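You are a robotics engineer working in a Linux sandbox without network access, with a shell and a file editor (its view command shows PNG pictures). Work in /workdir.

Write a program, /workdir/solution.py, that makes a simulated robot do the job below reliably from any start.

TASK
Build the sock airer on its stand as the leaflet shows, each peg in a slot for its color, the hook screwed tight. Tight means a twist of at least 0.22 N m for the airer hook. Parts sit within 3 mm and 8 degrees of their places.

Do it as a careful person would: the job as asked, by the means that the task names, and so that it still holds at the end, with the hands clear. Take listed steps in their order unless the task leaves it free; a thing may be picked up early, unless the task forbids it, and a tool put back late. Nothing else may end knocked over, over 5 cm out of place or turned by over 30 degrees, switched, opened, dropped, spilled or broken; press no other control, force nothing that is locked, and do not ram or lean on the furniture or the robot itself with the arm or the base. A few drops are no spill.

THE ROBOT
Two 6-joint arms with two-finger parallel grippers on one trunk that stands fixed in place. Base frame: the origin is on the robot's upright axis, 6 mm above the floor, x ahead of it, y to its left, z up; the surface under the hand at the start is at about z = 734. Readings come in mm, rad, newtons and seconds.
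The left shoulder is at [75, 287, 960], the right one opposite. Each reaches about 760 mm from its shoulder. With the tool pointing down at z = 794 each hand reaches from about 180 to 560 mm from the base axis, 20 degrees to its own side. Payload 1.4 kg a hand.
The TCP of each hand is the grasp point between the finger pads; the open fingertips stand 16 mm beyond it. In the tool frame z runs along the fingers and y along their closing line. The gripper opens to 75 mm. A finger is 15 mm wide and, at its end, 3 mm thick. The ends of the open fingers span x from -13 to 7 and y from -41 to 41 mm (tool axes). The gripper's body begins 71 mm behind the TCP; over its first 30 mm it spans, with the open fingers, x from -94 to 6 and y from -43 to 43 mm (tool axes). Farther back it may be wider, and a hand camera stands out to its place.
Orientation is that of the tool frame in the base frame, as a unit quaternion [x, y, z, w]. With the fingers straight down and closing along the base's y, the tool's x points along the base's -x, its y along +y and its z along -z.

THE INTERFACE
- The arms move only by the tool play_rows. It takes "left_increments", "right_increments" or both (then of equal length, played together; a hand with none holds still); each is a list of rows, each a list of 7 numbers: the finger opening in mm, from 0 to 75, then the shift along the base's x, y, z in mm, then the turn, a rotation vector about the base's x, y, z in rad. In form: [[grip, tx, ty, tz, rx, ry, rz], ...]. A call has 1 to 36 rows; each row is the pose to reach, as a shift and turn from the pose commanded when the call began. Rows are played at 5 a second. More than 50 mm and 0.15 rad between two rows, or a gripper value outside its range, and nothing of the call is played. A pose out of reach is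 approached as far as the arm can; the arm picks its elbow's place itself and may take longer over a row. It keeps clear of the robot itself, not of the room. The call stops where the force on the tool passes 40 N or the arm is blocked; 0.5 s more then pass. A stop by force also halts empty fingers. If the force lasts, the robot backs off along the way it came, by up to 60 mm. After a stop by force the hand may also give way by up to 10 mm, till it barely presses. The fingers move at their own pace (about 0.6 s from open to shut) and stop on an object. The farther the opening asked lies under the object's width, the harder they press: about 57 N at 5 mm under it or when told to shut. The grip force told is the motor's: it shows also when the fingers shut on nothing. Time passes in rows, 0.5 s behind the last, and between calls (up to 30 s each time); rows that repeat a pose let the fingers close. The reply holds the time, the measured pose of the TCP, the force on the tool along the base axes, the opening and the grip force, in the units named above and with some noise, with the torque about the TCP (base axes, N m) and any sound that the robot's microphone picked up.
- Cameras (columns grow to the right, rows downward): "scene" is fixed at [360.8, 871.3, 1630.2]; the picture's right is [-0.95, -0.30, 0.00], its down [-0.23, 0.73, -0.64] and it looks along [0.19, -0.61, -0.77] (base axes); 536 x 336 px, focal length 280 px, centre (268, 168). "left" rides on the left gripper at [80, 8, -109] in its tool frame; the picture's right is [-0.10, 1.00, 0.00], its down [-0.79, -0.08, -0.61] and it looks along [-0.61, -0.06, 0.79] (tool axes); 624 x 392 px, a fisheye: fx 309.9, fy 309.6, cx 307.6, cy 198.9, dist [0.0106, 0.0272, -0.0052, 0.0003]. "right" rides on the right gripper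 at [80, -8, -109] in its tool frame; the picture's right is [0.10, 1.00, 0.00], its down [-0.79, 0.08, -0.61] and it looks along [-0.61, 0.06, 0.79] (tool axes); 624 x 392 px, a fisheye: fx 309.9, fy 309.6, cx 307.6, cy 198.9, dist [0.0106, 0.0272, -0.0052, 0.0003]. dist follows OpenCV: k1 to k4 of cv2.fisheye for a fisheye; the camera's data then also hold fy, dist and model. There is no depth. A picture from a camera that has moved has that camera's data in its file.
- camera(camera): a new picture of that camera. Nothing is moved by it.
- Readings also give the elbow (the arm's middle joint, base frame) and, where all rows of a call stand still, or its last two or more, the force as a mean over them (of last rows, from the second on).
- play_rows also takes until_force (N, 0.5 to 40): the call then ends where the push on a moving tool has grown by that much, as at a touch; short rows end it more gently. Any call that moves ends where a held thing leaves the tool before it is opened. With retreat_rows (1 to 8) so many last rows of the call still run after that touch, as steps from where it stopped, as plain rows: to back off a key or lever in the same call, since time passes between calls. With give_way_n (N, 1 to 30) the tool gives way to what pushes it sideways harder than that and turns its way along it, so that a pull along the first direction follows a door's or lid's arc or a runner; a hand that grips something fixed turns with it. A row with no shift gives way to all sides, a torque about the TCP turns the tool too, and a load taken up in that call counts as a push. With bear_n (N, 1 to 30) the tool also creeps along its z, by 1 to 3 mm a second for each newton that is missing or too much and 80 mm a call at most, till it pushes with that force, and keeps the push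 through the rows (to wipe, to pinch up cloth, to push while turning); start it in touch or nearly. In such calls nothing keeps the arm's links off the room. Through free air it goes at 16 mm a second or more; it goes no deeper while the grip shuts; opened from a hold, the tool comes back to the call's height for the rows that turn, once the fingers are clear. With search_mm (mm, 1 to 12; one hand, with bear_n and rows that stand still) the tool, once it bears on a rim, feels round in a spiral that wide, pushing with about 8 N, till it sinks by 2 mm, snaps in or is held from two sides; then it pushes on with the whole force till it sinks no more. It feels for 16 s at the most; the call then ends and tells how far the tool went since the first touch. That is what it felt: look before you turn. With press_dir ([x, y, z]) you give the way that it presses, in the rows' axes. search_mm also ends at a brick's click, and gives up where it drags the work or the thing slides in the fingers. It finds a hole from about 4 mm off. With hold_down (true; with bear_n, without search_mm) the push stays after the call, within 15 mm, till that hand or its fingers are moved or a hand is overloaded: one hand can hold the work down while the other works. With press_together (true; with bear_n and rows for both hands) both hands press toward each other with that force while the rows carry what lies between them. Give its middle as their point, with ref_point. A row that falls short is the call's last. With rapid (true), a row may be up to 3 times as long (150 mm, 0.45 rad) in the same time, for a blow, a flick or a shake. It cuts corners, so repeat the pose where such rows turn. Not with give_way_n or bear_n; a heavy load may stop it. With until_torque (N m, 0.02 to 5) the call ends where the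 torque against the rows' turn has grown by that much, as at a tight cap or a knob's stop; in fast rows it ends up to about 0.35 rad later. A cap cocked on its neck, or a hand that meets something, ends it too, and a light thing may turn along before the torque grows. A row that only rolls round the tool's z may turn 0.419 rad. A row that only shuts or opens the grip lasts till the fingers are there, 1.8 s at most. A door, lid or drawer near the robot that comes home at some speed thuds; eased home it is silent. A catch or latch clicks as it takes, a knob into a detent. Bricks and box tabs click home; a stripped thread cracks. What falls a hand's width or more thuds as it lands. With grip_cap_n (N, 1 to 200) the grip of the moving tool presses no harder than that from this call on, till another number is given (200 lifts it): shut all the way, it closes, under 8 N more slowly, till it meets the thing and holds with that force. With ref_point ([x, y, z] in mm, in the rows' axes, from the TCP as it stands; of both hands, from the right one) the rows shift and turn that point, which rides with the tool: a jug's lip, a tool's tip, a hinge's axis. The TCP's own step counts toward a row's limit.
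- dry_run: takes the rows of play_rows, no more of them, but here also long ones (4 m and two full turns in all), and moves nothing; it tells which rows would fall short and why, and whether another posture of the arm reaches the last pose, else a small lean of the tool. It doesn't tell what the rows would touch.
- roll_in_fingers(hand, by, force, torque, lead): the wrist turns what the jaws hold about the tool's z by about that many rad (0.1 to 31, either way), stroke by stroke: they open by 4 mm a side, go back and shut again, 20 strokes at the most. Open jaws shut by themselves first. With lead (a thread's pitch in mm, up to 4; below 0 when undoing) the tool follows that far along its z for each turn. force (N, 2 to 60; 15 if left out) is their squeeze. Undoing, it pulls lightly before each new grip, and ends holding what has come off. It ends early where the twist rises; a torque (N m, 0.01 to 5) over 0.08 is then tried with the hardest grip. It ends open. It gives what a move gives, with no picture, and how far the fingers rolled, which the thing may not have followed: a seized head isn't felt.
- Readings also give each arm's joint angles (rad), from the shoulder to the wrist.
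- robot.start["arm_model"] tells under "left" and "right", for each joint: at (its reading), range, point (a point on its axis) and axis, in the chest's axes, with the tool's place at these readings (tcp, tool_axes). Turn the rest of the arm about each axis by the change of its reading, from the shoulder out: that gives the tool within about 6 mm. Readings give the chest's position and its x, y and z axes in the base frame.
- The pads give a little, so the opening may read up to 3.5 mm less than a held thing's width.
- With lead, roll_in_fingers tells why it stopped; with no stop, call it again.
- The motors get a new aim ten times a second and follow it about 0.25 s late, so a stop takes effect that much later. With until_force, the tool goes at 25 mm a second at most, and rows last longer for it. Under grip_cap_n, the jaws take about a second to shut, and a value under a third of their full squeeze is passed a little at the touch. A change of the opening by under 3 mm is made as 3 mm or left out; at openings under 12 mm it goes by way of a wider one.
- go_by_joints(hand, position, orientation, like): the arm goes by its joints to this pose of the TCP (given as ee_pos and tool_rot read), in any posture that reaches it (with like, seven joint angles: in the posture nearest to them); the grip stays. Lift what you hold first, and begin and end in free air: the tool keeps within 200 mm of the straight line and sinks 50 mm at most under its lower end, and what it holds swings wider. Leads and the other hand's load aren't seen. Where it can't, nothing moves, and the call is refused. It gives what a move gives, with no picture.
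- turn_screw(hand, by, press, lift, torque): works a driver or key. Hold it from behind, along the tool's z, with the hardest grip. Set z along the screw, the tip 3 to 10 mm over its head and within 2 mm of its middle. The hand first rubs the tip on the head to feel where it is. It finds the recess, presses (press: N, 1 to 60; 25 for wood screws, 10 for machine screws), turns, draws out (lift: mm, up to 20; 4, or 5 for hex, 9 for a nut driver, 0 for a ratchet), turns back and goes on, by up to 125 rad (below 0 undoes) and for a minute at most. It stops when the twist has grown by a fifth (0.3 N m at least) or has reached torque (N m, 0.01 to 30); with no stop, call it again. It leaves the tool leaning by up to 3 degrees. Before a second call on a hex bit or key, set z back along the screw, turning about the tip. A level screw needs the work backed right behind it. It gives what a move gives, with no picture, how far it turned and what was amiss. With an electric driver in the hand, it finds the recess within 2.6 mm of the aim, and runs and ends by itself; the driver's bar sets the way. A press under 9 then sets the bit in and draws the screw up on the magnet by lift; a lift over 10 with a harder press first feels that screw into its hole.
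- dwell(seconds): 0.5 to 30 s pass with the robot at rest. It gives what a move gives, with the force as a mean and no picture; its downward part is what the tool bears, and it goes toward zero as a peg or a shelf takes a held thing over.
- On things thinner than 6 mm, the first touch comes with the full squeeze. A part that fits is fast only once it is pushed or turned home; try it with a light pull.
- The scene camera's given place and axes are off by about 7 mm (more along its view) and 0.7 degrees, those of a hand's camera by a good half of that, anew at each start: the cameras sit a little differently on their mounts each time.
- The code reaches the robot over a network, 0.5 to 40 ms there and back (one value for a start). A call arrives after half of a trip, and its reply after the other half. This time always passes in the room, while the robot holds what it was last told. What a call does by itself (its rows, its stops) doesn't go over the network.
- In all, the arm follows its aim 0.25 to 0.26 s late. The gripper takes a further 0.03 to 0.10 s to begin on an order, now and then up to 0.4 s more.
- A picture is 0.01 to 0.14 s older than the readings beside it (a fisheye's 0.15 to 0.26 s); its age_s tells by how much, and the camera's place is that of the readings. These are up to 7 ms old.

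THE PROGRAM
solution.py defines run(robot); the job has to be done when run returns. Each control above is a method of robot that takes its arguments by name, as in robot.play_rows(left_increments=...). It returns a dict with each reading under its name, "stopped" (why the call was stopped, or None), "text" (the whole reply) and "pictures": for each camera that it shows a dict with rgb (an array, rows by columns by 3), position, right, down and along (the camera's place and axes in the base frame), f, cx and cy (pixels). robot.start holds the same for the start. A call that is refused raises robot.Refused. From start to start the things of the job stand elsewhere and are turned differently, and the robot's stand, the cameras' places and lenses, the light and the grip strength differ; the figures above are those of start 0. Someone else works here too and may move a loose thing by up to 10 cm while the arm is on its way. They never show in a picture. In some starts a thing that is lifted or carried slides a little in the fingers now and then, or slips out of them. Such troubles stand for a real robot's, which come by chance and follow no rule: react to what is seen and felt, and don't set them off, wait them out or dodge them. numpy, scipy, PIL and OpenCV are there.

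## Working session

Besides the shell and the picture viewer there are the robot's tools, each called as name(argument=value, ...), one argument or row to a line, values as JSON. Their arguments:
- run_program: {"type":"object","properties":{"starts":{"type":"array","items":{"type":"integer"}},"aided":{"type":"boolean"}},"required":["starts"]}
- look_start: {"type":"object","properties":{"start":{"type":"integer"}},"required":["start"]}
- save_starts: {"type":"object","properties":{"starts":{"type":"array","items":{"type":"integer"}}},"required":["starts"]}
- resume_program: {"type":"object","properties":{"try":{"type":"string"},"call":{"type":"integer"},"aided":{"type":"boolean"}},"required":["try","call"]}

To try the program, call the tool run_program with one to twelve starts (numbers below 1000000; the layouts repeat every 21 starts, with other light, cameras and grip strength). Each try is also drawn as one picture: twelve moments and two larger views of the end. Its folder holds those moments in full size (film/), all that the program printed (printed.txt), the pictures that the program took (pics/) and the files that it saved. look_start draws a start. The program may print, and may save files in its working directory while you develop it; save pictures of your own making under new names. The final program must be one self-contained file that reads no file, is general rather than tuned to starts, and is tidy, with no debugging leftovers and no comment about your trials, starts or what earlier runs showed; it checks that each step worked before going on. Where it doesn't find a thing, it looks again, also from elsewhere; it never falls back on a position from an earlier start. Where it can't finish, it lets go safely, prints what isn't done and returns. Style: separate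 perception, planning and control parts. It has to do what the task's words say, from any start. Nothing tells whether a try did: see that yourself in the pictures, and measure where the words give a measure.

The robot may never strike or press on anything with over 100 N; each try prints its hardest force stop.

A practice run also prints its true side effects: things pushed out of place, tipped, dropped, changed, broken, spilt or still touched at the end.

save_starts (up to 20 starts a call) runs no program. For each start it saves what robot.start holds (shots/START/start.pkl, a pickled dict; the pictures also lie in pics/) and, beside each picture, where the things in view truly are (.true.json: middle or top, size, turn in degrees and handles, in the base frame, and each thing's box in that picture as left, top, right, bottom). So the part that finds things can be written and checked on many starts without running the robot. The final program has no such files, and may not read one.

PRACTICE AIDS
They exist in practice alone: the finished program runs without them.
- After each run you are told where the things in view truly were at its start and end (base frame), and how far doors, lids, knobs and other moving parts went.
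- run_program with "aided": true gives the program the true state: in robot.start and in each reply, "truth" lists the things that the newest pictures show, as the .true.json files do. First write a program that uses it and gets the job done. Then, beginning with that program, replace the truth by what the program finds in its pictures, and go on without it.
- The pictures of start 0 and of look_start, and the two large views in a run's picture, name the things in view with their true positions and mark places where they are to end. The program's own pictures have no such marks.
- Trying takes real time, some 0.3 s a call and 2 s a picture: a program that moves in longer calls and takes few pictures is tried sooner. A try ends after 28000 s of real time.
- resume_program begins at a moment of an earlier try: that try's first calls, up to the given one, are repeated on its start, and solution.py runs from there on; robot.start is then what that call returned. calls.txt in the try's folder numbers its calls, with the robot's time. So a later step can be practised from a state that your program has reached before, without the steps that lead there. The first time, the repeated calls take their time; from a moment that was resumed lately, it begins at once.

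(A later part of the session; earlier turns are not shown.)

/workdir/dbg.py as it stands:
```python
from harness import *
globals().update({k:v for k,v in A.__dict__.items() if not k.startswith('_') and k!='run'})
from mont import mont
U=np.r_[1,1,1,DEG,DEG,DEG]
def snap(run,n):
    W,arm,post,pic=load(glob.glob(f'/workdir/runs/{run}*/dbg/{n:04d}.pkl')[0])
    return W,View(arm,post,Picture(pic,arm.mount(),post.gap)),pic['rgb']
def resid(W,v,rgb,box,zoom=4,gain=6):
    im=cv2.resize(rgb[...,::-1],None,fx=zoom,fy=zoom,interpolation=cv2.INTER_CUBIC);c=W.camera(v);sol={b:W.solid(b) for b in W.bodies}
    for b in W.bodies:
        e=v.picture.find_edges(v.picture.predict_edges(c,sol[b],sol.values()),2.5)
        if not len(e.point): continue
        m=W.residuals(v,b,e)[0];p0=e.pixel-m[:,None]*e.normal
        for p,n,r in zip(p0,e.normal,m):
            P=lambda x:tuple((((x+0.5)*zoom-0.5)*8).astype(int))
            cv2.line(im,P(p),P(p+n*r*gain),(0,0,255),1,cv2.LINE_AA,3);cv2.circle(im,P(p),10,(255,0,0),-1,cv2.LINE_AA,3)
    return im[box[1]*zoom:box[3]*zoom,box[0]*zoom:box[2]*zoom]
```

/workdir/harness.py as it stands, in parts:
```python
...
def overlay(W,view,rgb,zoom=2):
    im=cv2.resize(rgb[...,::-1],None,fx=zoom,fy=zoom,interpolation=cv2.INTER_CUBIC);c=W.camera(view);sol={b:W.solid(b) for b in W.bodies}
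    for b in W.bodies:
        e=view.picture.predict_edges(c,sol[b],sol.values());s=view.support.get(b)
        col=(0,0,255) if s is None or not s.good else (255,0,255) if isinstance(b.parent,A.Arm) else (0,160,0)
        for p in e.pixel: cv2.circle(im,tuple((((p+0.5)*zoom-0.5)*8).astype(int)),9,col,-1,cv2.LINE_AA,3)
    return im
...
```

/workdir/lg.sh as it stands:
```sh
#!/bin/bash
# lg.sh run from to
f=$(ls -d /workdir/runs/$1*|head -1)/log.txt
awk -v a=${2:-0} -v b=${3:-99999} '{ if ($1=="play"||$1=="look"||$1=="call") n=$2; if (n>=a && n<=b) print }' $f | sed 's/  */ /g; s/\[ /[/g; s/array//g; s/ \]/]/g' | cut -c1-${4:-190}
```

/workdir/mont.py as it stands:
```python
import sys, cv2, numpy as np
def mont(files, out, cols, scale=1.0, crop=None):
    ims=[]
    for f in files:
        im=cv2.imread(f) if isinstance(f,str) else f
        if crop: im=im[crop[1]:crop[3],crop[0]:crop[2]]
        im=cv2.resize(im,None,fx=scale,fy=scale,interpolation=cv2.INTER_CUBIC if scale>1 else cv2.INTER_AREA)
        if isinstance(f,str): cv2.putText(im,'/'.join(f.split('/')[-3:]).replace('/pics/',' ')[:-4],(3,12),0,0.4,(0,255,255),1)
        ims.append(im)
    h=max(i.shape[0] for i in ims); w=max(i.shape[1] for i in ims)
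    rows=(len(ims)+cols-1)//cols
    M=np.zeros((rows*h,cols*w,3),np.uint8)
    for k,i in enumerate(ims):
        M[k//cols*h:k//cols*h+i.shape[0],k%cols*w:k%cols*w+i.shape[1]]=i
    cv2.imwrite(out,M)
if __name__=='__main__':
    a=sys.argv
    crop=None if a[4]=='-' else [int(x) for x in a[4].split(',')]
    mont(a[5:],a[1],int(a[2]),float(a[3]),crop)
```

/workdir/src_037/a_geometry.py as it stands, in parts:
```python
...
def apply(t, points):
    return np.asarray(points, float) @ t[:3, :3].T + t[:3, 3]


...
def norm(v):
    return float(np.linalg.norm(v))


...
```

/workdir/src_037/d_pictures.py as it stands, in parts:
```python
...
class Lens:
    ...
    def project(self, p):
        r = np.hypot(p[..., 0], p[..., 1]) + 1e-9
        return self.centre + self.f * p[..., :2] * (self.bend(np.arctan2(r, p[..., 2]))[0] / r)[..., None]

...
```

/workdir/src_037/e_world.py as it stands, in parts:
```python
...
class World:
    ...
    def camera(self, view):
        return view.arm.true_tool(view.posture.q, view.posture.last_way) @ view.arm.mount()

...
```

View /workdir/runs/038_start1/film.png

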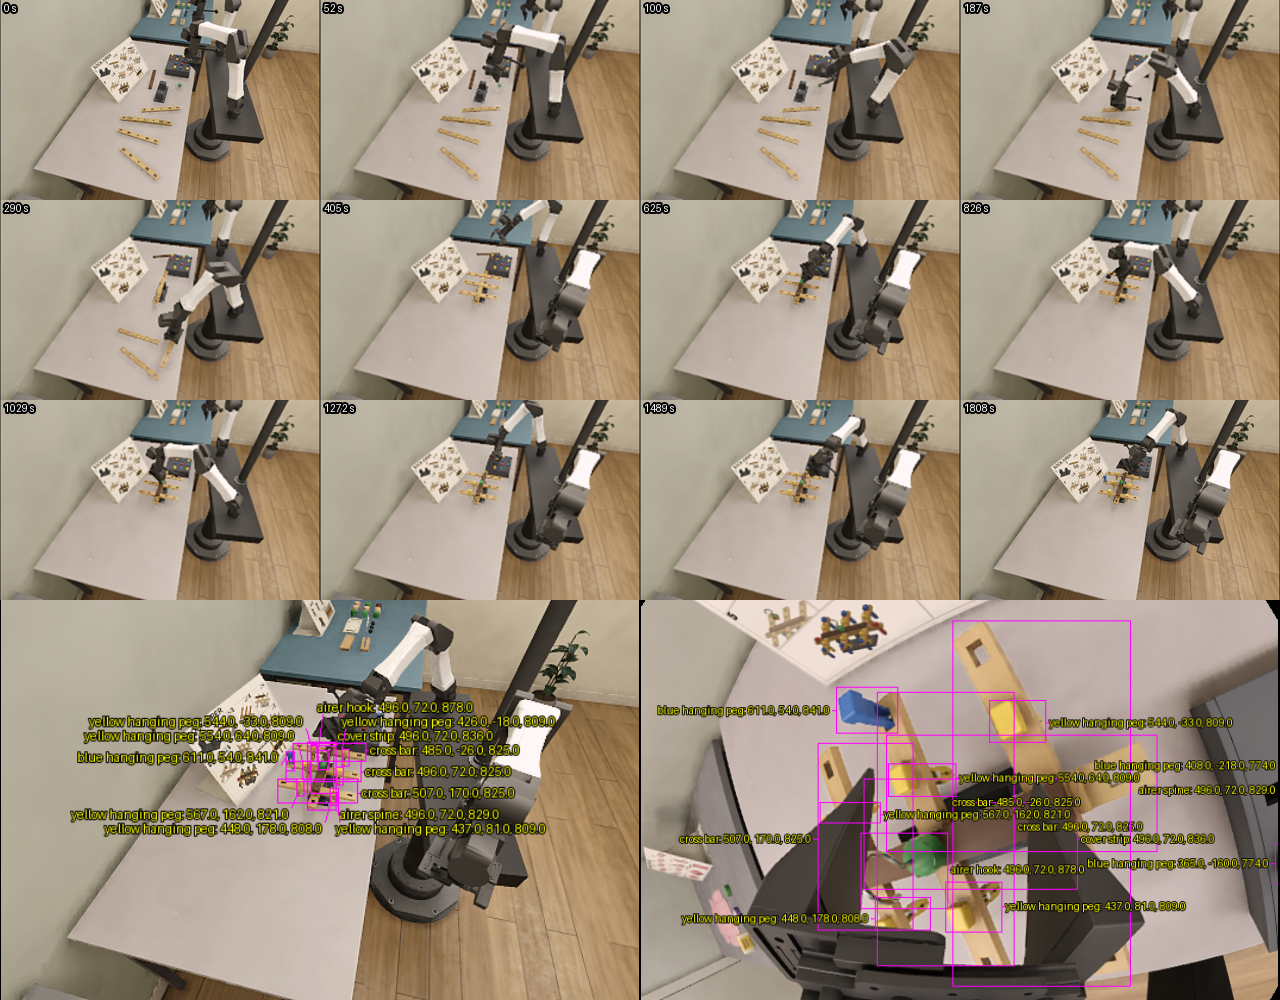

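```bash
cd /workdir; cat runs/038_start1/printed.txt | head -20 | cut -c1-200; ./lg.sh 038 346 600 150 | grep -v truth | awk '!/play/ || /until/ || NR%1==0' | sed 's/ F \[[^]]*\]//' | head -150
```

```text
59 Done: looking round
136 Done: clearing the site
166 Done: the spine on the stand
249 Done: the cross bars
265 Trying again: the cover strip slipped out of the fingers
346 Done: the cover strip
600 Done: the hook screwed tight
1017 Done: the yellow pegs
1079 Trying again: the peg is not where it was
Traceback (most recent call last):
  File "solution.py", line 8, in run
    try: A.run(rob)
         ~~~~~^^^^^
  File "/workdir/src/m_builder.py", line 298, in run
    steps[0][1]()
    ~~~~~~~~~~~^^
seat [-0. 1.3 0.3 1.1 0.1 0.1]
PRINT 346 Done: the cover strip
route hook 3.7 [('right', '54', 'w29', ([-0.2, 12.7, 16.9]), ([496. , 72.9, 851.9]), 1.5)]
 play 347 28 7.4s tool [172.6 539.6 1029.1] f [0.6 -0.2 0.2] tw 0.06/-0.01 gap 74.9 
 play 348 12 16.5s tool [317.3 -424.4 792.1] f [0.6 1.3 -1.2] tw -0.06/-0.05 gap 41.0 
 look 349 r 0.91 hook:35/0.91/20/1.00 d1.5
 play 350 2 1.1s tool [315.8 -420.2 772.9] f [0.8 1.9 -1.5] tw -0.06/0.01 gap 41.0 
 play 351 1 0.9s tool [317. -420.2 772.8] f [0.9 1.7 -1.5] tw -0.03/-0.02 gap 41.0 
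 play 352 2 1.0s tool [319.3 -421.6 763.6] f [0.7 2. -1.5] tw -0.06/0.02 gap 41.0 
 look 353 r 0.83 hook:40/0.80/25/0.84 d0.7
 play 354 1 0.9s tool [320.1 -420.9 762.2] f [0.2 2.6 -1.7] tw -0.08/-0.02 gap 41.0 
 play 355 1 0.7s tool [320.8 -420.6 763.6] f [-0. 2.6 -2.1] tw -0.12/0.06 gap 41.0 
 play 356 1 0.7s tool [320.6 -420.5 763.6] f [-0.3 2.5 -2.1] tw -0.10/-0.09 gap 41.0 
 play 357 3 1.4s tool [320.7 -420.3 763.3] f [-0.3 2.5 -2.2] tw -0.14/-0.20 gap 26.9 
 play 358 4 1.3s tool [319.3 -418.6 786.7] f [0.3 0.5 0.2] tw -0.03/-0.01 gap 26.9 
 look 359 r 0.91 
 grip True 2.5 px [2. -0.2 -1.7 0.9 -0.8 -0.4]
 play 360 36 8.0s tool [497.1 56.9 896.1] f [-0.1 0.7 -0.5] tw -0.04/0.01 gap 26.9 
 look 361 r 0.74 spine:26/0.38/0/0.00 d0.7 cover:108/0.46/10/0.20 d0.6
 grip True 1.4 px [-0.9 0.4 0.7 0.4 -2.4 -0.9]
 play 362 2 1.3s tool [496.1 59.9 879.5] f [-0.3 0.1 -0.2] tw -0.03/0.01 gap 26.9 
 look 363 r 0.70 spine:35/0.34/0/0.00 d0.8 cover:119/0.42/21/0.57 d0.9
 grip True 0.4 px [-0.3 -0.1 0.3 0.5 -0.7 -0.1]
 play 364 1 1.9s tool [497. 60.5 875.5] f [-0.1 0.4 -0.2] tw -0.06/0.03 gap 26.9 
 play 365 1 0.9s tool [500.1 62.3 875.1] f [0.3 0.4 0.1] tw -0.08/-0.07 gap 26.9 
 play 366 1 0.7s tool [498.6 63.2 873.] f [-0.3 -0.1 0.1] tw -0.02/-0.00 gap 26.9 
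 play 367 1 0.8s tool [498.5 62. 872.8] f [-0.2 0. 0.2] tw -0.04/0.02 gap 26.9 
 play 368 1 0.7s tool [498.6 61.9 872.7] f [-0.1 0. 0.4] tw -0.05/0.01 gap 26.9 
 play 369 1 0.7s tool [498.9 61.4 872.5] f [0.2 0.3 0.3] tw -0.07/-0.00 gap 26.9 
 play 370 1 0.8s tool [498.6 61.1 872.4] f [-0.1 0.4 -0.6] tw -0.06/-0.02 gap 26.9 
 play 371 1 0.7s tool [498.8 61.1 872.2] f [-0. 0.4 -0.9] tw -0.07/0.01 gap 26.9 
 play 372 1 0.7s tool [498.2 62.3 871.4] f [-0.1 -0.2 -0.9] tw 0.03/-0.02 gap 26.9 
 play 373 1 0.8s tool [498.3 62.6 871.7] f [-0.2 0.2 -1.9] tw 0.07/-0.00 gap 26.9 
 play 374 1 0.7s tool [499. 62.1 872.1] f [0.1 0.3 -2.1] tw 0.06/0.03 gap 26.9 
 play 375 1 0.7s tool [498.9 62.1 872.1] f [-0.1 0.1 -2.4] tw 0.10/-0.00 gap 26.9 
 play 376 1 0.8s tool [499.6 61.5 872.1] f [0.4 0.5 -2.7] tw 0.05/0.01 gap 26.9 
 play 377 1 0.7s tool [499.6 61.6 872.] f [0.7 1.1 -3.4] tw -0.01/-0.00 gap 26.9 
 play 378 1 0.7s tool [498.9 63.6 870.4] f [1.1 1.6 -4.8] tw -0.05/0.03 gap 26.9 
blocked 1.4
 look 379 r 0.67 spine:35/0.31/1/0.00 d2.2 cover:116/0.52/28/0.79 d2.3
 grip True 0.5 px [0.1 0.1 0.1 0.6 -0.1 0.5]
 play 380 1 2.1s tool [499.9 61.8 873.2] f [-0.1 0.2 -3.8] tw 0.04/0.01 gap 26.9 
 play 381 8 2.4s tool [499.7 60.9 873.2] f [0.2 -0.4 -3.3] tw 0.06/-0.03 gap 26.9 
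 play 382 8 2.1s tool [499.4 60.8 873.5] f [-0.2 -0.1 -3.7] tw 0.02/-0.05 gap 26.9 
 play 383 8 2.1s tool [499.1 60. 873.1] f [0.2 0.1 -3.6] tw 0.02/-0.03 gap 26.9 
 play 384 8 2.2s tool [499.8 59.7 873.3] f [0.3 0.1 -3.4] tw -0.00/-0.01 gap 26.9 
 play 385 8 2.1s tool [500.2 59.7 873.2] f [0.2 -0.1 -3.2] tw 0.05/-0.03 gap 26.9 
 play 386 8 2.1s tool [500.7 59.6 873.5] f [0.3 -0.2 -3.2] tw 0.11/-0.03 gap 26.9 
 play 387 8 2.2s tool [501.9 59.6 873.3] f [0.5 0.1 -3.1] tw 0.06/-0.03 gap 26.9 
 play 388 1 0.7s tool [501.4 60.1 873.9] f [-0.3 -0.4 -2.8] tw 0.03/-0.00 gap 26.9 
 play 389 1 0.7s tool [501. 60.6 873.9] f [0.3 0.4 -3.3] tw -0.07/-0.00 gap 26.9 
 play 390 2 0.9s tool [499.6 62.5 872.7] f [0.7 1.3 -5.3] tw -0.14/-0.04 gap 26.9 
 play 392 44 9.9s tool [484.1 70.7 873.2] f [-0.6 -0.6 -3.6] tw -0.16/-0.02 gap 26.9 {'until_torque': 0.2} 
 play 393 2 0.9s tool [484.2 71.2 873.7] f [-0.7 -0.3 -1.] tw 0.05/-0.00 gap 26.9 
 look 394 r 0.75 
 grip True 4.5 px [-4.7 0.2 5.9 0.1 -8. 0.5]
left 3.6 off [8. -0.2 3.9 8.8 -5.5 -99.7]
 play 395 2 5.2s tool [483.4 75.4 872.8] f [-0.8 0.7 -0.9] tw 0.02/-0.02 gap 26.9 
 play 396 1 0.8s tool [481. 82.1 873.1] f [-0.7 0.7 -0.6] tw 0.07/0.02 gap 26.9 
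 play 397 4 1.3s tool [482.1 84.2 903.] f [-1.5 -0.7 1.6] tw -0.03/0.02 gap 26.9 
 play 398 23 5.2s tool [449.5 46.2 905.] f [-0. 0.1 0.2] tw 0.05/-0.03 gap 26.9 
 look 399 r 0.86 cross:51/0.63/20/0.40 d2.2
 grip True 2.0 px [0.8 -0.5 -1.1 -0.1 2.8 0.5]
 play 400 3 1.5s tool [498.5 56.7 896.8] f [-0.1 0.1 0.5] tw 0.02/0.02 gap 26.9 
 look 401 r 0.77 cover:124/0.52/15/0.73 d3.9
 grip True 0.8 px [0.8 0. -0.7 0.2 1.6 -0.]
 play 402 2 1.3s tool [498.2 56.8 881.1] f [-0.1 -0.4 1.2] tw 0.12/-0.01 gap 26.9 
 look 403 r 0.73 spine:37/0.30/0/0.00 d2.0 cover:125/0.54/18/0.89 d1.9
 grip True 0.6 px [0.8 0.2 -0.8 0.4 1.5 0.2]
 play 404 1 1.1s tool [501.8 55.8 878.] f [0.4 0.6 0.4] tw 0.00/0.01 gap 26.9 
 play 405 1 0.8s tool [500.2 56.6 874.8] f [0.3 0.5 0.1] tw -0.04/0.01 gap 26.9 
 play 406 1 0.7s tool [500.1 56.6 874.8] f [0.3 0.6 -0.1] tw -0.07/-0.01 gap 26.9 
 play 407 1 0.7s tool [500.1 56.7 874.6] f [0.2 0.6 -0.4] tw -0.14/-0.01 gap 26.9 
 play 408 1 0.8s tool [499.2 57.5 874.8] f [-0.5 -0.4 -0.2] tw -0.00/0.02 gap 26.9 
 play 409 1 0.9s tool [500.4 56.3 875.2] f [0.2 0.7 -1.] tw -0.05/0.02 gap 26.9 
 play 410 1 0.7s tool [499.8 57.1 874.9] f [-0.4 -0.1 -0.8] tw -0.00/0.03 gap 26.9 
 play 411 1 0.8s tool [499.6 56.5 874.3] f [0.1 0.3 -1.3] tw -0.01/-0.01 gap 26.9 
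 play 412 1 0.7s tool [499.7 57.2 874.4] f [-0.1 0.4 -1.8] tw -0.00/0.06 gap 26.9 
 play 413 1 0.7s tool [499.4 57.2 874.2] f [0.1 0.5 -2.1] tw 0.03/0.01 gap 26.9 
 play 414 1 0.8s tool [499.3 57.5 873.8] f [-0.1 0.4 -2.4] tw 0.04/0.02 gap 26.9 
 play 415 1 0.7s tool [498.8 58. 873.9] f [-0.5 0. -2.7] tw 0.09/0.02 gap 26.9 
 play 416 1 0.7s tool [499.2 57.6 874.] f [-0.7 -0.4 -2.5] tw 0.13/-0.02 gap 26.9 
 play 417 1 0.7s tool [499. 57.7 873.5] f [-1. -0.3 -3.2] tw 0.16/0.01 gap 26.9 
 play 418 1 0.8s tool [499. 58.2 873.5] f [0.1 0.7 -4.3] tw 0.09/-0.01 gap 26.9 
blocked 3.0
 look 419 r 0.70 spine:36/0.31/0/0.00 d1.5 cover:128/0.52/24/0.71 d1.5
 grip True 1.2 px [1.2 0.3 -1. 0.4 2.4 0.1]
 play 420 1 2.1s tool [499.3 57.2 874.8] f [-1.2 -1. -3.2] tw 0.06/-0.03 gap 26.9 
 play 421 8 2.1s tool [501.8 54.5 873.9] f [-0.6 -0.5 -2.1] tw 0.04/-0.02 gap 26.9 
 play 422 1 0.7s tool [501.8 55.3 874.4] f [-0.5 -0.3 -3.] tw 0.03/0.02 gap 26.9 
 play 423 2 1.0s tool [500.3 56.8 873.1] f [0.9 1.5 -5.8] tw -0.05/-0.04 gap 26.9 
 play 425 44 9.8s tool [480. 73.5 873.6] f [-1. -1. -3.2] tw -0.05/-0.04 gap 26.9 {'until_torque': 0.2} 
 play 426 2 1.0s tool [480.4 74.3 874.6] f [-0.5 -0.1 -1.2] tw -0.01/0.02 gap 26.9 
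 look 427 r 0.78 
 grip True 0.9 px [1.7 0.1 -2. 0.8 1.9 0.7]
left 3.1 off [-1.1 3.6 3.9 1.2 0.2 -99.7]
 play 428 2 1.2s tool [478.9 77.8 874.] f [-0.4 1.1 -0.9] tw 0.00/0.05 gap 26.9 
 play 429 1 0.7s tool [476.3 84.5 874.] f [-0.1 1.3 -1.5] tw -0.01/0.06 gap 26.9 
 play 430 4 1.4s tool [478.8 85.6 901.7] f [-1.8 -0.7 2.3] tw -0.00/-0.04 gap 26.9 
 play 431 22 4.9s tool [447.7 49.3 909.8] f [0.1 -0.4 1.] tw 0.13/-0.00 gap 26.9 
 look 432 r 0.86 cross:44/0.61/20/0.45 d1.0
 grip True 0.8 px [1.5 -0.1 -1.9 0.5 1.3 0.2]
 play 433 3 1.4s tool [497.6 58.8 894.9] f [0. -0.3 1.7] tw 0.07/0.03 gap 26.9 
 look 434 r 0.76 cover:111/0.50/9/0.89 d1.7
 grip True 1.5 px [1.5 0.3 -2.4 0.3 -0.1 -0.1]
 play 435 2 1.3s tool [498.4 58.9 875.3] f [0.2 0.2 0.4] tw 0.07/0.02 gap 26.9 
 look 436 r 0.71 spine:35/0.31/0/0.00 d1.3 cover:124/0.51/23/0.70 d1.3
 grip True 0.4 px [-0.1 -0.3 0.2 0. 0.1 -0.1]
 play 437 1 2.1s tool [498. 59. 873.4] f [-0.2 -0. 0.6] tw 0.05/0.04 gap 26.9 
 play 438 1 0.7s tool [500.8 60.5 873.9] f [-0.6 -0.6 1.] tw 0.04/-0.01 gap 26.9 
 play 439 1 0.7s tool [500.5 59.6 873.8] f [-0.2 -0.1 0.8] tw -0.03/0.01 gap 26.9 
 play 440 1 0.8s tool [500.6 60.2 873.7] f [-0.1 0. 0.8] tw -0.05/-0.03 gap 26.9 
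 play 441 1 0.7s tool [500.6 60.2 873.7] f [0.1 0.3 0.7] tw -0.09/-0.02 gap 26.9 
 play 442 1 0.7s tool [499.2 61.4 873.3] f [0.1 0.6 -0.2] tw -0.13/-0.02 gap 26.9 
 play 443 1 0.9s tool [499.2 61.4 873.1] f [0.1 0.2 -0.] tw -0.12/-0.02 gap 26.9 
 play 444 1 0.7s tool [498.9 61.5 872.8] f [0.1 0.4 -0.7] tw -0.16/-0.03 gap 26.9 
 play 445 1 0.7s tool [497.2 61.9 872.6] f [-0.7 -0.8 -0.4] tw 0.04/0.02 gap 26.9 
 play 446 1 0.8s tool [499.2 59.9 873.9] f [-0.6 -0.3 -0.6] tw 0.07/0.01 gap 26.9 
 play 447 1 0.9s tool [499.4 59.8 873.9] f [-0.4 -0.4 -0.4] tw 0.11/-0.01 gap 26.9 
 play 448 1 0.8s tool [499. 59.6 872.7] f [-0.2 0.3 -1.1] tw 0.04/0.02 gap 26.9 
 play 449 1 0.8s tool [499.4 60.1 872.6] f [-0.2 0.4 -1.3] tw 0.05/-0.04 gap 26.9 
 play 450 1 0.7s tool [499.3 60.3 872.7] f [-0.1 0.5 -1.7] tw 0.06/-0.00 gap 26.9 
 play 451 1 0.7s tool [499.1 60.3 872.6] f [0. 0.8 -2.] tw 0.06/0.01 gap 26.9 
 play 452 1 0.8s tool [500.1 59.5 871.9] f [1.2 2. -2.7] tw -0.06/-0.03 gap 26.9 
 play 453 1 0.7s tool [498.9 61.9 872.2] f [0.2 1.2 -2.9] tw 0.06/0.01 gap 26.9 
 play 454 1 0.8s tool [498.8 62.3 872.8] f [0.5 1.4 -3.8] tw 0.06/-0.06 gap 26.9 
 play 455 1 0.7s tool [498.7 62.8 871.6] f [0.4 1.5 -4.2] tw 0.06/-0.02 gap 26.9 
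blocked 2.1
 look 456 r 0.69 spine:39/0.31/1/0.00 d3.3 cover:122/0.55/25/0.80 d3.3
 grip True 0.9 px [-0.3 0.1 1.1 0.6 0.9 0.3]
 play 457 1 6.3s tool [500.4 59.6 874.2] f [-0.8 -0.6 -3.3] tw 0.08/0.01 gap 26.9 
 play 458 8 2.1s tool [502.3 58.2 874.2] f [-0.8 -0.8 -3.] tw 0.07/-0.03 gap 26.9 
 play 459 1 0.8s tool [502.2 58.6 874.1] f [-0.2 -0.3 -2.9] tw 0.02/-0.05 gap 26.9 
 play 460 1 0.7s tool [502.5 58.2 874.] f [0.2 0.7 -3.6] tw -0.06/-0.01 gap 26.9 
 play 461 2 0.9s tool [501.5 59.8 873.] f [1.1 2.3 -6.6] tw -0.17/-0.00 gap 26.9 
 play 463 44 10.3s tool [483. 69.9 869.7] f [-1.4 -1. -1.7] tw -0.00/-0.03 gap 26.9 {'until_torque': 0.2} 
 play 464 2 0.9s tool [483. 70.6 870.9] f [-0.8 -0.3 -0.7] tw 0.02/-0.00 gap 26.9 
 look 465 r 0.77 
 grip True 1.2 px [0.4 -0.4 -0.6 0.4 -2.2 0.6]
left 3.4 off [-1. 0. 0.7 3.4 -1. -100.4]
 play 466 2 1.3s tool [482.5 72.6 869.7] f [0.3 1.8 -1.6] tw -0.01/0.03 gap 26.9 
 play 467 1 0.7s tool [482.3 73.4 869.9] f [0.2 2.6 -1.5] tw -0.02/0.02 gap 26.9 
 play 468 1 0.7s tool [481.7 74.2 869.7] f [0.5 3.6 -1.6] tw -0.05/0.05 gap 26.9 
 play 469 4 1.4s tool [483.7 70.5 869.5] f [-0.3 -1.8 -1.6] tw -0.09/-0.09 gap 26.9 
 play 470 1 0.7s tool [484. 70.1 869.2] f [-0.5 -2.9 -1.5] tw -0.12/-0.06 gap 26.9 
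 play 471 1 0.7s tool [484.1 69.4 869.1] f [-0.2 -3.6 -1.7] tw -0.11/-0.05 gap 26.9 
 play 472 3 1.2s tool [483.1 71.4 870.1] f [0. -0.2 -2.] tw -0.05/-0.04 gap 26.9 
 play 473 3 1.3s tool [481.4 70.8 868.5] f [-0.1 -0.1 -1.4] tw -0.08/-0.02 gap 57.1 
 play 474 4 1.3s tool [479.3 71.4 900.3] f [-0.8 -0.7 1.] tw 0.00/-0.05 gap 57.1 
```

```bash
cd /workdir && ./lg.sh 038 474 600 150 | grep -v truth | sed 's/ F \[[^]]*\]//' | grep -E "until|loop|gave|strokes|seat|PRINT|call" | cut -c1-150; ./lg.sh 038 574 597 150 | grep play | sed 's/ F \[[^]]*\]//' | tail -12; ./lg.sh 038 474 600 250 | grep truth | grep -o "hook.*" | cut -c1-24 | tr '\n' ' '; grep checkpoint runs/038_start1/log.txt
```

```text
seat [0. -0. 0.2 -0.1 0. -0.2]
strokes left 12.00000000026956 [237.3 428.7]
 loop -24 0.24 z 44.2
 loop 4 0.19 z 44.3
 play 487 84 20.4s tool [497.9 77.4 868.1] f [-1. 0.2 -0.3] tw -0.14/-0.02 gap 28.3 {'until_torque': 0.2} 
 loop -2 0.14 z 44.2
 play 497 84 20.2s tool [497.9 76. 867.9] f [-0.7 0.2 -0.7] tw -0.12/-0.07 gap 27.4 {'until_torque': 0.2} 
 loop -2 0.20 z 43.3
 play 505 84 21.6s tool [498.3 78.1 872.5] f [-0.8 0.2 -0.3] tw -0.13/-0.06 gap 26.9 {'until_torque': 0.2} 
 loop -2 0.20 z 42.8
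 play 513 84 19.1s tool [498.6 77.3 872.5] f [-0.9 0.3 -0.4] tw -0.13/-0.05 gap 28.1 {'until_torque': 0.2} 
 loop 0 0.21 z 42.2
 play 521 80 19.6s tool [498.9 77.2 869.8] f [-0.5 0.1 -1.3] tw -0.10/-0.02 gap 28.3 {'until_torque': 0.2} 
 loop 4 0.24 z 41.5
 play 529 80 17.6s tool [497.8 76.6 868.7] f [-1. 0.1 -0.1] tw -0.15/-0.04 gap 28.1 {'until_torque': 0.2} 
 loop 4 0.18 z 40.9
 play 537 81 17.8s tool [497.4 76.4 869.5] f [-1.1 0.5 0.1] tw -0.14/-0.02 gap 28.3 {'until_torque': 0.2} 
 loop -6 0.20 z 40.3
 play 545 81 18.2s tool [498.4 78.3 871.1] f [-1.5 0.2 0.3] tw -0.11/-0.06 gap 28.3 {'until_torque': 0.2} 
 loop -4 0.16 z 39.6
 play 555 77 18.6s tool [498.1 77.2 867.8] f [-0.9 0.1 -0.3] tw -0.15/-0.02 gap 28.1 {'until_torque': 0.2} 
 loop 2 0.20 z 38.9
 play 564 78 19.2s tool [498. 76.5 862.7] f [-1.1 0.1 0.] tw -0.15/-0.00 gap 27.6 {'until_torque': 0.2} 
 loop 6 0.20 z 38.3
 play 572 81 19.0s tool [499.3 76. 865.7] f [-1.4 0.2 -0.1] tw -0.17/-0.05 gap 27.6 {'until_torque': 0.2} 
 loop 2 0.18 z 37.8
 play 582 82 18.0s tool [498.5 76.9 860.6] f [-0.7 0. -0.5] tw -0.19/-0.07 gap 28.1 {'until_torque': 0.2} 
 loop 2 0.20 z 37.0
 call 588 play_rows stopped in row 6 (left hand): the torque grew by the amount asked; the commanded pose is now the measured one stopped in row 6 (le
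 play 588 80 2.6s tool [494.8 70.7 865.6] f [0. 0. 0.] tw 0.00/0.05 gap 28.1 {'until_torque': 0.2} 
 gave -1.25 -0.24500107123631815
 gave -1.04 -0.2754785556084433
 gave -1.04 -0.27403105968076635
 gave -0.91 -0.30215065994719
 call 594 play_rows stopped in row 12 (left hand): the torque grew by the amount asked; the commanded pose is now the measured one stopped in row 12 (
 play 594 76 4.4s tool [496.8 71.8 865.9] f [0. 0. 0.] tw 0.00/-0.01 gap 26.6 {'until_torque': 0.2} 
 gave -0.35 -0.39678645270595364
seat [0.2 0.1 0.1 -0. 0.2 -0.2]
PRINT 600 Done: the hook screwed tight
 call 588 play_rows stopped in row 6 (left hand): the torque grew by the amount asked; the commanded pose is now the measured one stopped in row 6 (le
 play 588 80 2.6s tool [494.8 70.7 865.6] f [0. 0. 0.] tw 0.00/0.05 gap 28.1 {'until_torque': 0.2} 
 play 589 1 0.7s tool [494.7 69.8 866.5] f [-0.5 0.2 -1.] tw -0.26/-0.17 gap 28.1 
 play 590 1 1.0s tool [494.8 69.1 867.3] f [-0.6 0.1 -1.] tw -0.25/-0.17 gap 28.1 
 play 591 1 0.7s tool [494.6 69. 866.6] f [-0.6 0.2 -0.4] tw -0.28/-0.25 gap 28.1 
 play 592 1 0.7s tool [494.7 69.3 866.8] f [-0.5 0. -0.9] tw -0.27/-0.17 gap 28.1 
 play 593 1 0.9s tool [494.8 69. 866.8] f [-0.7 0.2 -0.6] tw -0.30/-0.19 gap 28.1 
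 call 594 play_rows stopped in row 12 (left hand): the torque grew by the amount asked; the commanded pose is now the measured one stopped in row 12 (
 play 594 76 4.4s tool [496.8 71.8 865.9] f [0. 0. 0.] tw 0.00/-0.01 gap 26.6 {'until_torque': 0.2} 
 play 595 1 0.7s tool [496.1 71.4 866.1] f [-0.3 0.4 -0.5] tw -0.33/-0.42 gap 26.6 
 play 596 1 0.7s tool [496.1 71.5 866.6] f [-0.2 0.5 -0.5] tw -0.40/-0.30 gap 26.6 
 play 597 1 0.8s tool [496.4 72. 865.7] f [-0.3 -0. -0.3] tw -0.02/-0.11 gap 26.6 
hook[0.1 1.1 2.8] spine[ hook[0.1 1.1 2.9] hook[0.4 0.7 3.] hook[0.2 1.7 2.9] hook[-0.5 0.9 3.1] hook[0.3 0.4 3.6] hook[-0.8 0.8 3.] hook[0.2 0.5 3.3] hook[-0.5 -0.5 3.7] hook[0.5 0.3 3.1] hook[-0.3 -0.5 3.4] hook[0.3 0.2 2.7] hook[-0.3 -0.6 3.2] hook[0.3 0.4 3.6] hook[-0.5 -0.5 2.9] hook[-0.4 0.4 2.4] checkpoint end call 1087 cpu 241
```

```bash
cd /workdir && ./lg.sh 038 600 1090 130 | grep -vE "truth|play|grip True [01]\.|look [0-9]* [lr] [01]\.[7-9]"
```

```text
 look 600 l 0.66 stand:54/0.33/48/0.25 d2.0 spine:134/0.40/42/0.71 d1.8
seat [0.2 0.1 0.1 -0. 0.2 -0.2]
PRINT 600 Done: the hook screwed tight
route peg 1.5 [('left', '28', 'w16', ([-7., 0., 20.]), ([555.2, 65.9, 843.9]), 0.6666666666666666)]
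 grip True 3.9 px [-0.2 -0.1 -0.5 0.3 -2.7 -0.1]
blocked 14.8
 look 643 l 0.63 spine:60/0.38/15/0.60 d1.8 cover:155/0.51/30/0.37 d1.6 hook:51/0.39/29/0.41 d1.6
left -8.8 off [-0.9 0.1 -8.5 0.5 0.5 -1.2]
 look 646 l 0.69 spine:79/0.41/34/0.62 d1.0 cross:47/0.51/17/0.88 d0.8 hook:42/0.50/22/0.45 d0.8
 look 648 l 0.67 spine:56/0.46/14/0.57 d1.6 cross:178/0.79/53/0.43 d1.2 cover:137/0.51/28/0.29 d1.6
 look 651 r 0.69 stand:35/0.51/20/0.35 d1.9 spine:131/0.55/51/0.76 d1.4 cross:115/0.43/20/0.70 d1.4
seat [0. 0.6 0.2 1.4 3.3 -1.7]
route peg 1.4 [('left', '44', 'w16', ([-11.5, 0. , 18.8]), ([565.2, 164.1, 834.2]), 0.0)]
 look 658 l BAD 0.74 rack:28/0.43/9/0.00 d1.0 peg:11/0.55/6/1.00 d0.9
 grip True 5.1 px [-1.4 0.1 -0.8 -0.3 -2.1 0.2]
 grip True 2.6 px [-0.3 0.1 -1.9 -0.1 1. -0.1]
 grip True 3.1 px [1. -0.1 1.5 -0.3 -2.2 -0.3]
blocked 37.6
 grip True 6.3 px [2. 0.1 2.2 0.7 0.3 -0.]
blocked 12.4
 look 696 l 0.67 spine:48/0.48/17/1.00 d1.9
 grip True 3.9 px [-3.2 -0.1 -0.6 -0.1 8.7 -0.]
 look 702 l 0.58 cross:30/0.40/5/1.00 d1.1 hook:47/0.45/29/0.31 d0.9
left 11.9 off [1.3 -1.6 11.6 0.7 1.3 -0.5]
 look 705 l 0.67 cross:52/0.44/12/0.00 d0.7 cover:80/0.57/13/0.23 d1.1
seat [0.1 1.3 1.2 -0.1 1.4 0.5]
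route peg 1.5 [('right', '40', 'w16', ([10.4, 0. , 19.2]), ([544.4, -32.2, 834.]), 0.0)]
 grip True 2.8 px [-0.6 0.3 -0.6 -0.9 0.1 0.8]
blocked 31.5
blocked 23.0
 grip True 6.2 px [2. -0. 2.3 0.3 0.4 -0.3]
blocked 8.1
 look 753 r 0.64 spine:69/0.39/23/0.83 d0.5
 grip True 10.0 px [-3.4 -0. -2.7 0. 19.4 -0.1]
 look 764 r 0.68 cover:67/0.51/2/0.00 d1.0
 grip True 17.4 px [4.6 0.1 0.9 0.1 20.1 0.]
left 13.3 off [-0.5 -0.1 6.6 3. 23.4 -0.9]
 look 767 r 0.64 spine:49/0.51/18/1.00 d1.4
seat [0.5 -0.1 10.2 0.6 1. -3.6]
seat [-2. -1.9 7.5 2.7 0.4 1.5]
route peg 0.8 [('left', '40', 'w16', ([10.4, 0. , 19.2]), ([544.3, -32.2, 834.]), 0.0)]
 look 799 l 0.61 spine:58/0.38/24/0.79 d1.1 peg:23/0.57/13/0.62 d1.3
 look 803 l 0.00 
 grip False 0.0 px [0. 0. 0. 0. 0. 0.]
 look 805 l 0.65 
 grip True 2.1 px [-1.3 0.1 1.2 -0. -0.1 0.]
 look 807 l 0.57 cross:71/0.77/23/0.43 d2.1 cross:55/0.55/11/0.55 d2.0
 grip True 3.5 px [-0.6 -0.1 1.2 -0.2 -2.5 -0.1]
blocked 40.2
 look 823 l 0.63 cross:45/0.16/7/1.00 d4.8
 look 843 l 0.60 cross:35/0.49/15/0.87 d2.6 hook:43/0.49/20/0.60 d2.6
 grip True 17.6 px [3.6 0.1 5.7 0.1 9.1 0.1]
left -0.6 off [3.1 1.6 -7.1 2.7 10. -1.1]
 look 846 l 0.61 spine:41/0.46/22/0.82 d1.8 cross:59/0.25/17/0.82 d1.5
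seat [-0.1 0.1 0.3 -0.2 -0.4 0.8]
route peg 1.6 [('right', '40', 'w16', ([10.4, 0. , 19.2]), ([438.2, 79.4, 834.2]), 0.0)]
 grip True 3.5 px [-0.9 0.2 -2.2 -0.7 3.3 0.9]
 look 861 r 0.69 cross:110/0.40/34/0.82 d1.2
 grip True 4.7 px [1.6 -0. 2.4 0. -3.4 -0.1]
 look 863 r 0.67 cross:116/0.37/34/0.79 d0.6
blocked 24.8
 look 886 r 0.69 cross:133/0.53/55/0.73 d0.6
left -0.2 off [2.6 0.1 -0.1 1.4 1. -1.1]
seat [-0. 0.1 0.4 1. -0.4 -0.5]
route peg 1.3 [('right', '20', 'w16', ([4.8, 0. , 20.1]), ([427.4, -18. , 834.2]), 0.0)]
 grip True 2.3 px [1.5 0.2 -1.7 -1.1 -2.3 0.4]
blocked 21.4
 look 917 r 0.69 stand:55/0.40/31/0.48 d4.5 cross:103/0.36/30/0.20 d1.5
 grip True 12.9 px [-2.6 0.1 2.9 -0. -7.7 0.1]
 grip False 0.0 px [0. 0. 0. 0. 0. 0.]
left 20.2 off [4.2 -1.1 19.9 -0.7 -4.4 -0.2]
seat [-1.9 0.7 21.9 0.9 -1.5 -0.8]
seat [-0.6 -0.1 -0.7 -3.7 0.8 1.]
route peg 5.5 [('right', '16', 'w16', ([-3.8, 0. , 20.1]), ([373.6, -11.5, 834.3]), 0.0), ('left', '20', 'w16', ([-4.8, 0. , 20.1]
 grip True 4.7 px [-0.3 -0. -1.8 0.1 -2.4 -0.2]
blocked 20.3
 look 970 r 0.69 cross:81/0.69/27/0.41 d3.5 cross:82/0.68/35/0.31 d2.6
 look 977 r 0.69 rack:75/0.33/44/0.57 d2.1
left -2.8 off [0.2 -0.6 -1.1 0.1 -0.2 -0.6]
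seat [0.1 1.3 0.1 -0.1 -0.3 -0.5]
route peg 1.2 [('left', '20', 'w16', ([4.8, 0. , 20.1]), ([448.3, 177.3, 834.3]), 0.0)]
 look 992 l 0.63 rack:93/0.42/50/0.34 d8.5 stand:59/0.22/34/0.38 d6.7 cross:146/0.54/50/0.80 d2.0
 look 996 l 0.68 stand:43/0.16/30/0.23 d1.1 cross:146/0.53/42/0.57 d0.6
 grip True 5.7 px [-0.4 -0.1 0.4 -0.3 4.8 0.1]
blocked 34.8
 grip True 2.0 px [0.7 -0. -0.7 0. -2.2 0.]
left -1.0 off [-1.2 0.3 0.3 0.7 0.6 -1.]
seat [0. -0.2 -0.2 -0.2 0. -0.4]
PRINT 1017 Done: the yellow pegs
route peg 3.0 [('left', '44', 'w16', ([-11.5, 0. , 18.8]), ([608.6, 59.1, 855.7]), 2.0666666666666664)]
 grip True 2.0 px [-0.4 0.1 -0.6 -0.5 0.2 0.7]
blocked 19.8
 look 1039 l 0.59 
 look 1053 l 0.68 
left 17.0 off [2.2 -0.9 17.1 1.7 2.8 -0.8]
seat [0.3 -0.8 38.8 0.5 0.2 -6.2]
seat [-0. -1.7 36.3 2.2 0.9 -6.4]
route peg 2.4 [('left', '48', 'w16', ([-12.7, 0. , 18.3]), ([608.6, 59.1, 855.8]), 2.0666666666666664)]
 look 1079 l BAD 0.68 peg:22/0.27/22/0.27 d0.8
PRINT 1079 Trying again: the peg is not where it was
 look 1082 l 0.59 stand:40/0.55/26/0.35 d2.3 cross:161/0.45/40/0.57 d1.6 cover:113/0.50/24/0.12 d1.7 hook:56/0.43/30/0.50 d1.7
 look 1087 r 0.68 cross:91/0.31/20/0.80 d1.9 cover:65/0.54/18/0.83 d2.1
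Traceback (most recent call last):
 File "solution.py", line 8, in run
 try: A.run(rob)
 ~~~~~^^^^^
 File "/workdir/src/m_builder.py", line 298, in run
 steps[0][1]()
 ~~~~~~~~~~~^^
 File "/workdir/src/m_builder.py", line 289, in <lambda>
 ('the yellow pegs', lambda: self.fit_pegs(YELLOW)), ('the blue pegs', lambda: self.fit_pegs(BLUE)),
 ~~~~~~~~~~~~~^^^^^^
 File "/workdir/src/m_builder.py", line 275, in fit_pegs
 pegs.remove(self.insist(lambda: self.fill_slot(parent, slot, pegs)))
 ~~~~~~~~~~~^^^^^^^^^^^^^^^^^^^^^^^^^^^^^^^^^^^^^^^^^^^^
 File "/workdir/src/m_builder.py", line 183, in insist
 result = step()
 File "/workdir/src/m_builder.py", line 275, in <lambda>
 pegs.remove(self.insist(lambda: self.fill_slot(parent, slot, pegs)))
 ~~~~~~~~~~~~~~^^^^^^^^^^^^^^^^^^^^
 File "/workdir/src/m_builder.py", line 259, in fill_slot
 peg = self.advance(pegs, lambda: self.slot_seats(parent, slot))
 File "/workdir/src/m_builder.py", line 134, in advance
 self.find(bodies[0])
 ~~~~~~~~~^^^^^^^^^^^
 File "/workdir/src/k_scout.py", line 320, in find
 self.search([body], views)
 ~~~~~~~~~~~^^^^^^^^^^^^^^^
 File "/workdir/src/k_scout.py", line 310, in search
 if self.adopt_best(body, ((0, None, place, ON_TABLE) for place in places), views, enough=0):
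 ~~~~~~~~~~~~~~~^^^^^^^^^^^^^^^^^^^^^^^^^^^^^^^^^^^^^^^^^^^^^^^^^^^^^^^^^^^^^^^^^^^^^^^^^
 File "/workdir/src/k_scout.py", line 287, in adopt_best
 for score, *place in candidates:
 ^^^^^^^^^^
 File "/workdir/src/k_scout.py", line 310, in <genexpr>
 if self.adopt_best(body, ((0, None, place, ON_TABLE) for place in places), views, enough=0):
 ^^^^^^
 File "/workdir/src/f_detect.py", line 244, in matches
 likely = (cv2.blur(self.maps[material], (5, 5)) > 0.45) & (cv2.blur(self.maps[None], (window, window)) > 0.2)
 ~~~~~~~~~^^^^^^^^^^
KeyError: np.int64(6)

checkpoint end call 1087 cpu 241
```

```bash
cd /workdir && ls runs/038_start1/pics | wc -l; ./lg.sh 038 700 720 400 | grep -A1 "look" | grep -oE "look [0-9]*|peg\*?\[[^]]*\]" | tr '\n' ' '; ls runs/038_start1/dbg/*.jpg | tail -12 | xargs -n1 basename | tr '\n' ' '; cat > t49.py <<'EOF'
"""crops about a world point: run x y z size n..."""
from dbg import *
import sys
run=sys.argv[1];p=np.array(list(map(float,sys.argv[2:5])));size=float(sys.argv[5]);ims=[]
for n in sys.argv[6:]:
    ov=n.endswith('o');n=int(n.rstrip('o'));W,v,rgb=snap(run,n);c=W.camera(v);s=apply(inv(c),p);uv=v.picture.lens.project(s);r=size/norm(s)*310/2
    k=390/(2*r);src=overlay(W,v,rgb,4) if ov else rgb[...,::-1];z=4 if ov else 1
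    im=cv2.warpAffine(src,np.array([[k/z,0,195-k*uv[0]],[0,k/z,195-k*uv[1]]]),(390,390),flags=cv2.INTER_CUBIC);cv2.putText(im,str(n),(3,14),0,0.5,(0,0,255),1);ims.append(im)
mont(ims,'v/m.png',4)
EOF
python3 t49.py 038 609 57 850 110 1039 1053 1056 1061 1079 1082 1084 1087 2>&1 | tail -1
```

```text
452
look 702 peg*[-2. 0.9 3.8] peg[0.1 1.8 4.3] look 705 peg[-1.8 1.9 -9.9] peg[0.1 1.9 2.3] look 708 peg[0.1 1.9 2.3] peg[-1.5 0.6 -8.7] look 711 peg[0.1 1.8 2.3] peg[-1.5 0.6 -8.8] look 718 peg*[1.3 0.9 1.7] peg[0.2 1.8 2.2] peg[-1. 0.6 -9.] look 720 peg*[3.6 1.4 2.9] peg[0.2 1.7 2.2] peg[-0.9 0.2 -9.] 1029.jpg 1031.jpg 1039.jpg 1053.jpg 1056.jpg 1058.jpg 1074.jpg 1076.jpg 1079.jpg 1082.jpg 1084.jpg 1087.jpg IndexError: list index out of range
```

```bash
cd /workdir && python3 t49.py 038 609 57 850 110 1029o 1039o 1053o 1056o 1058 1076 1082 1087 && cp v/m.png v/m1.png && python3 t49.py 038 566 163 835 100 702o 705o 1084 1084o && python3 -c "
import cv2,numpy as np
cv2.imwrite('v/m.png',np.vstack([cv2.imread('v/m1.png'),cv2.imread('v/m.png')]))"
```

```text
(no output)
```

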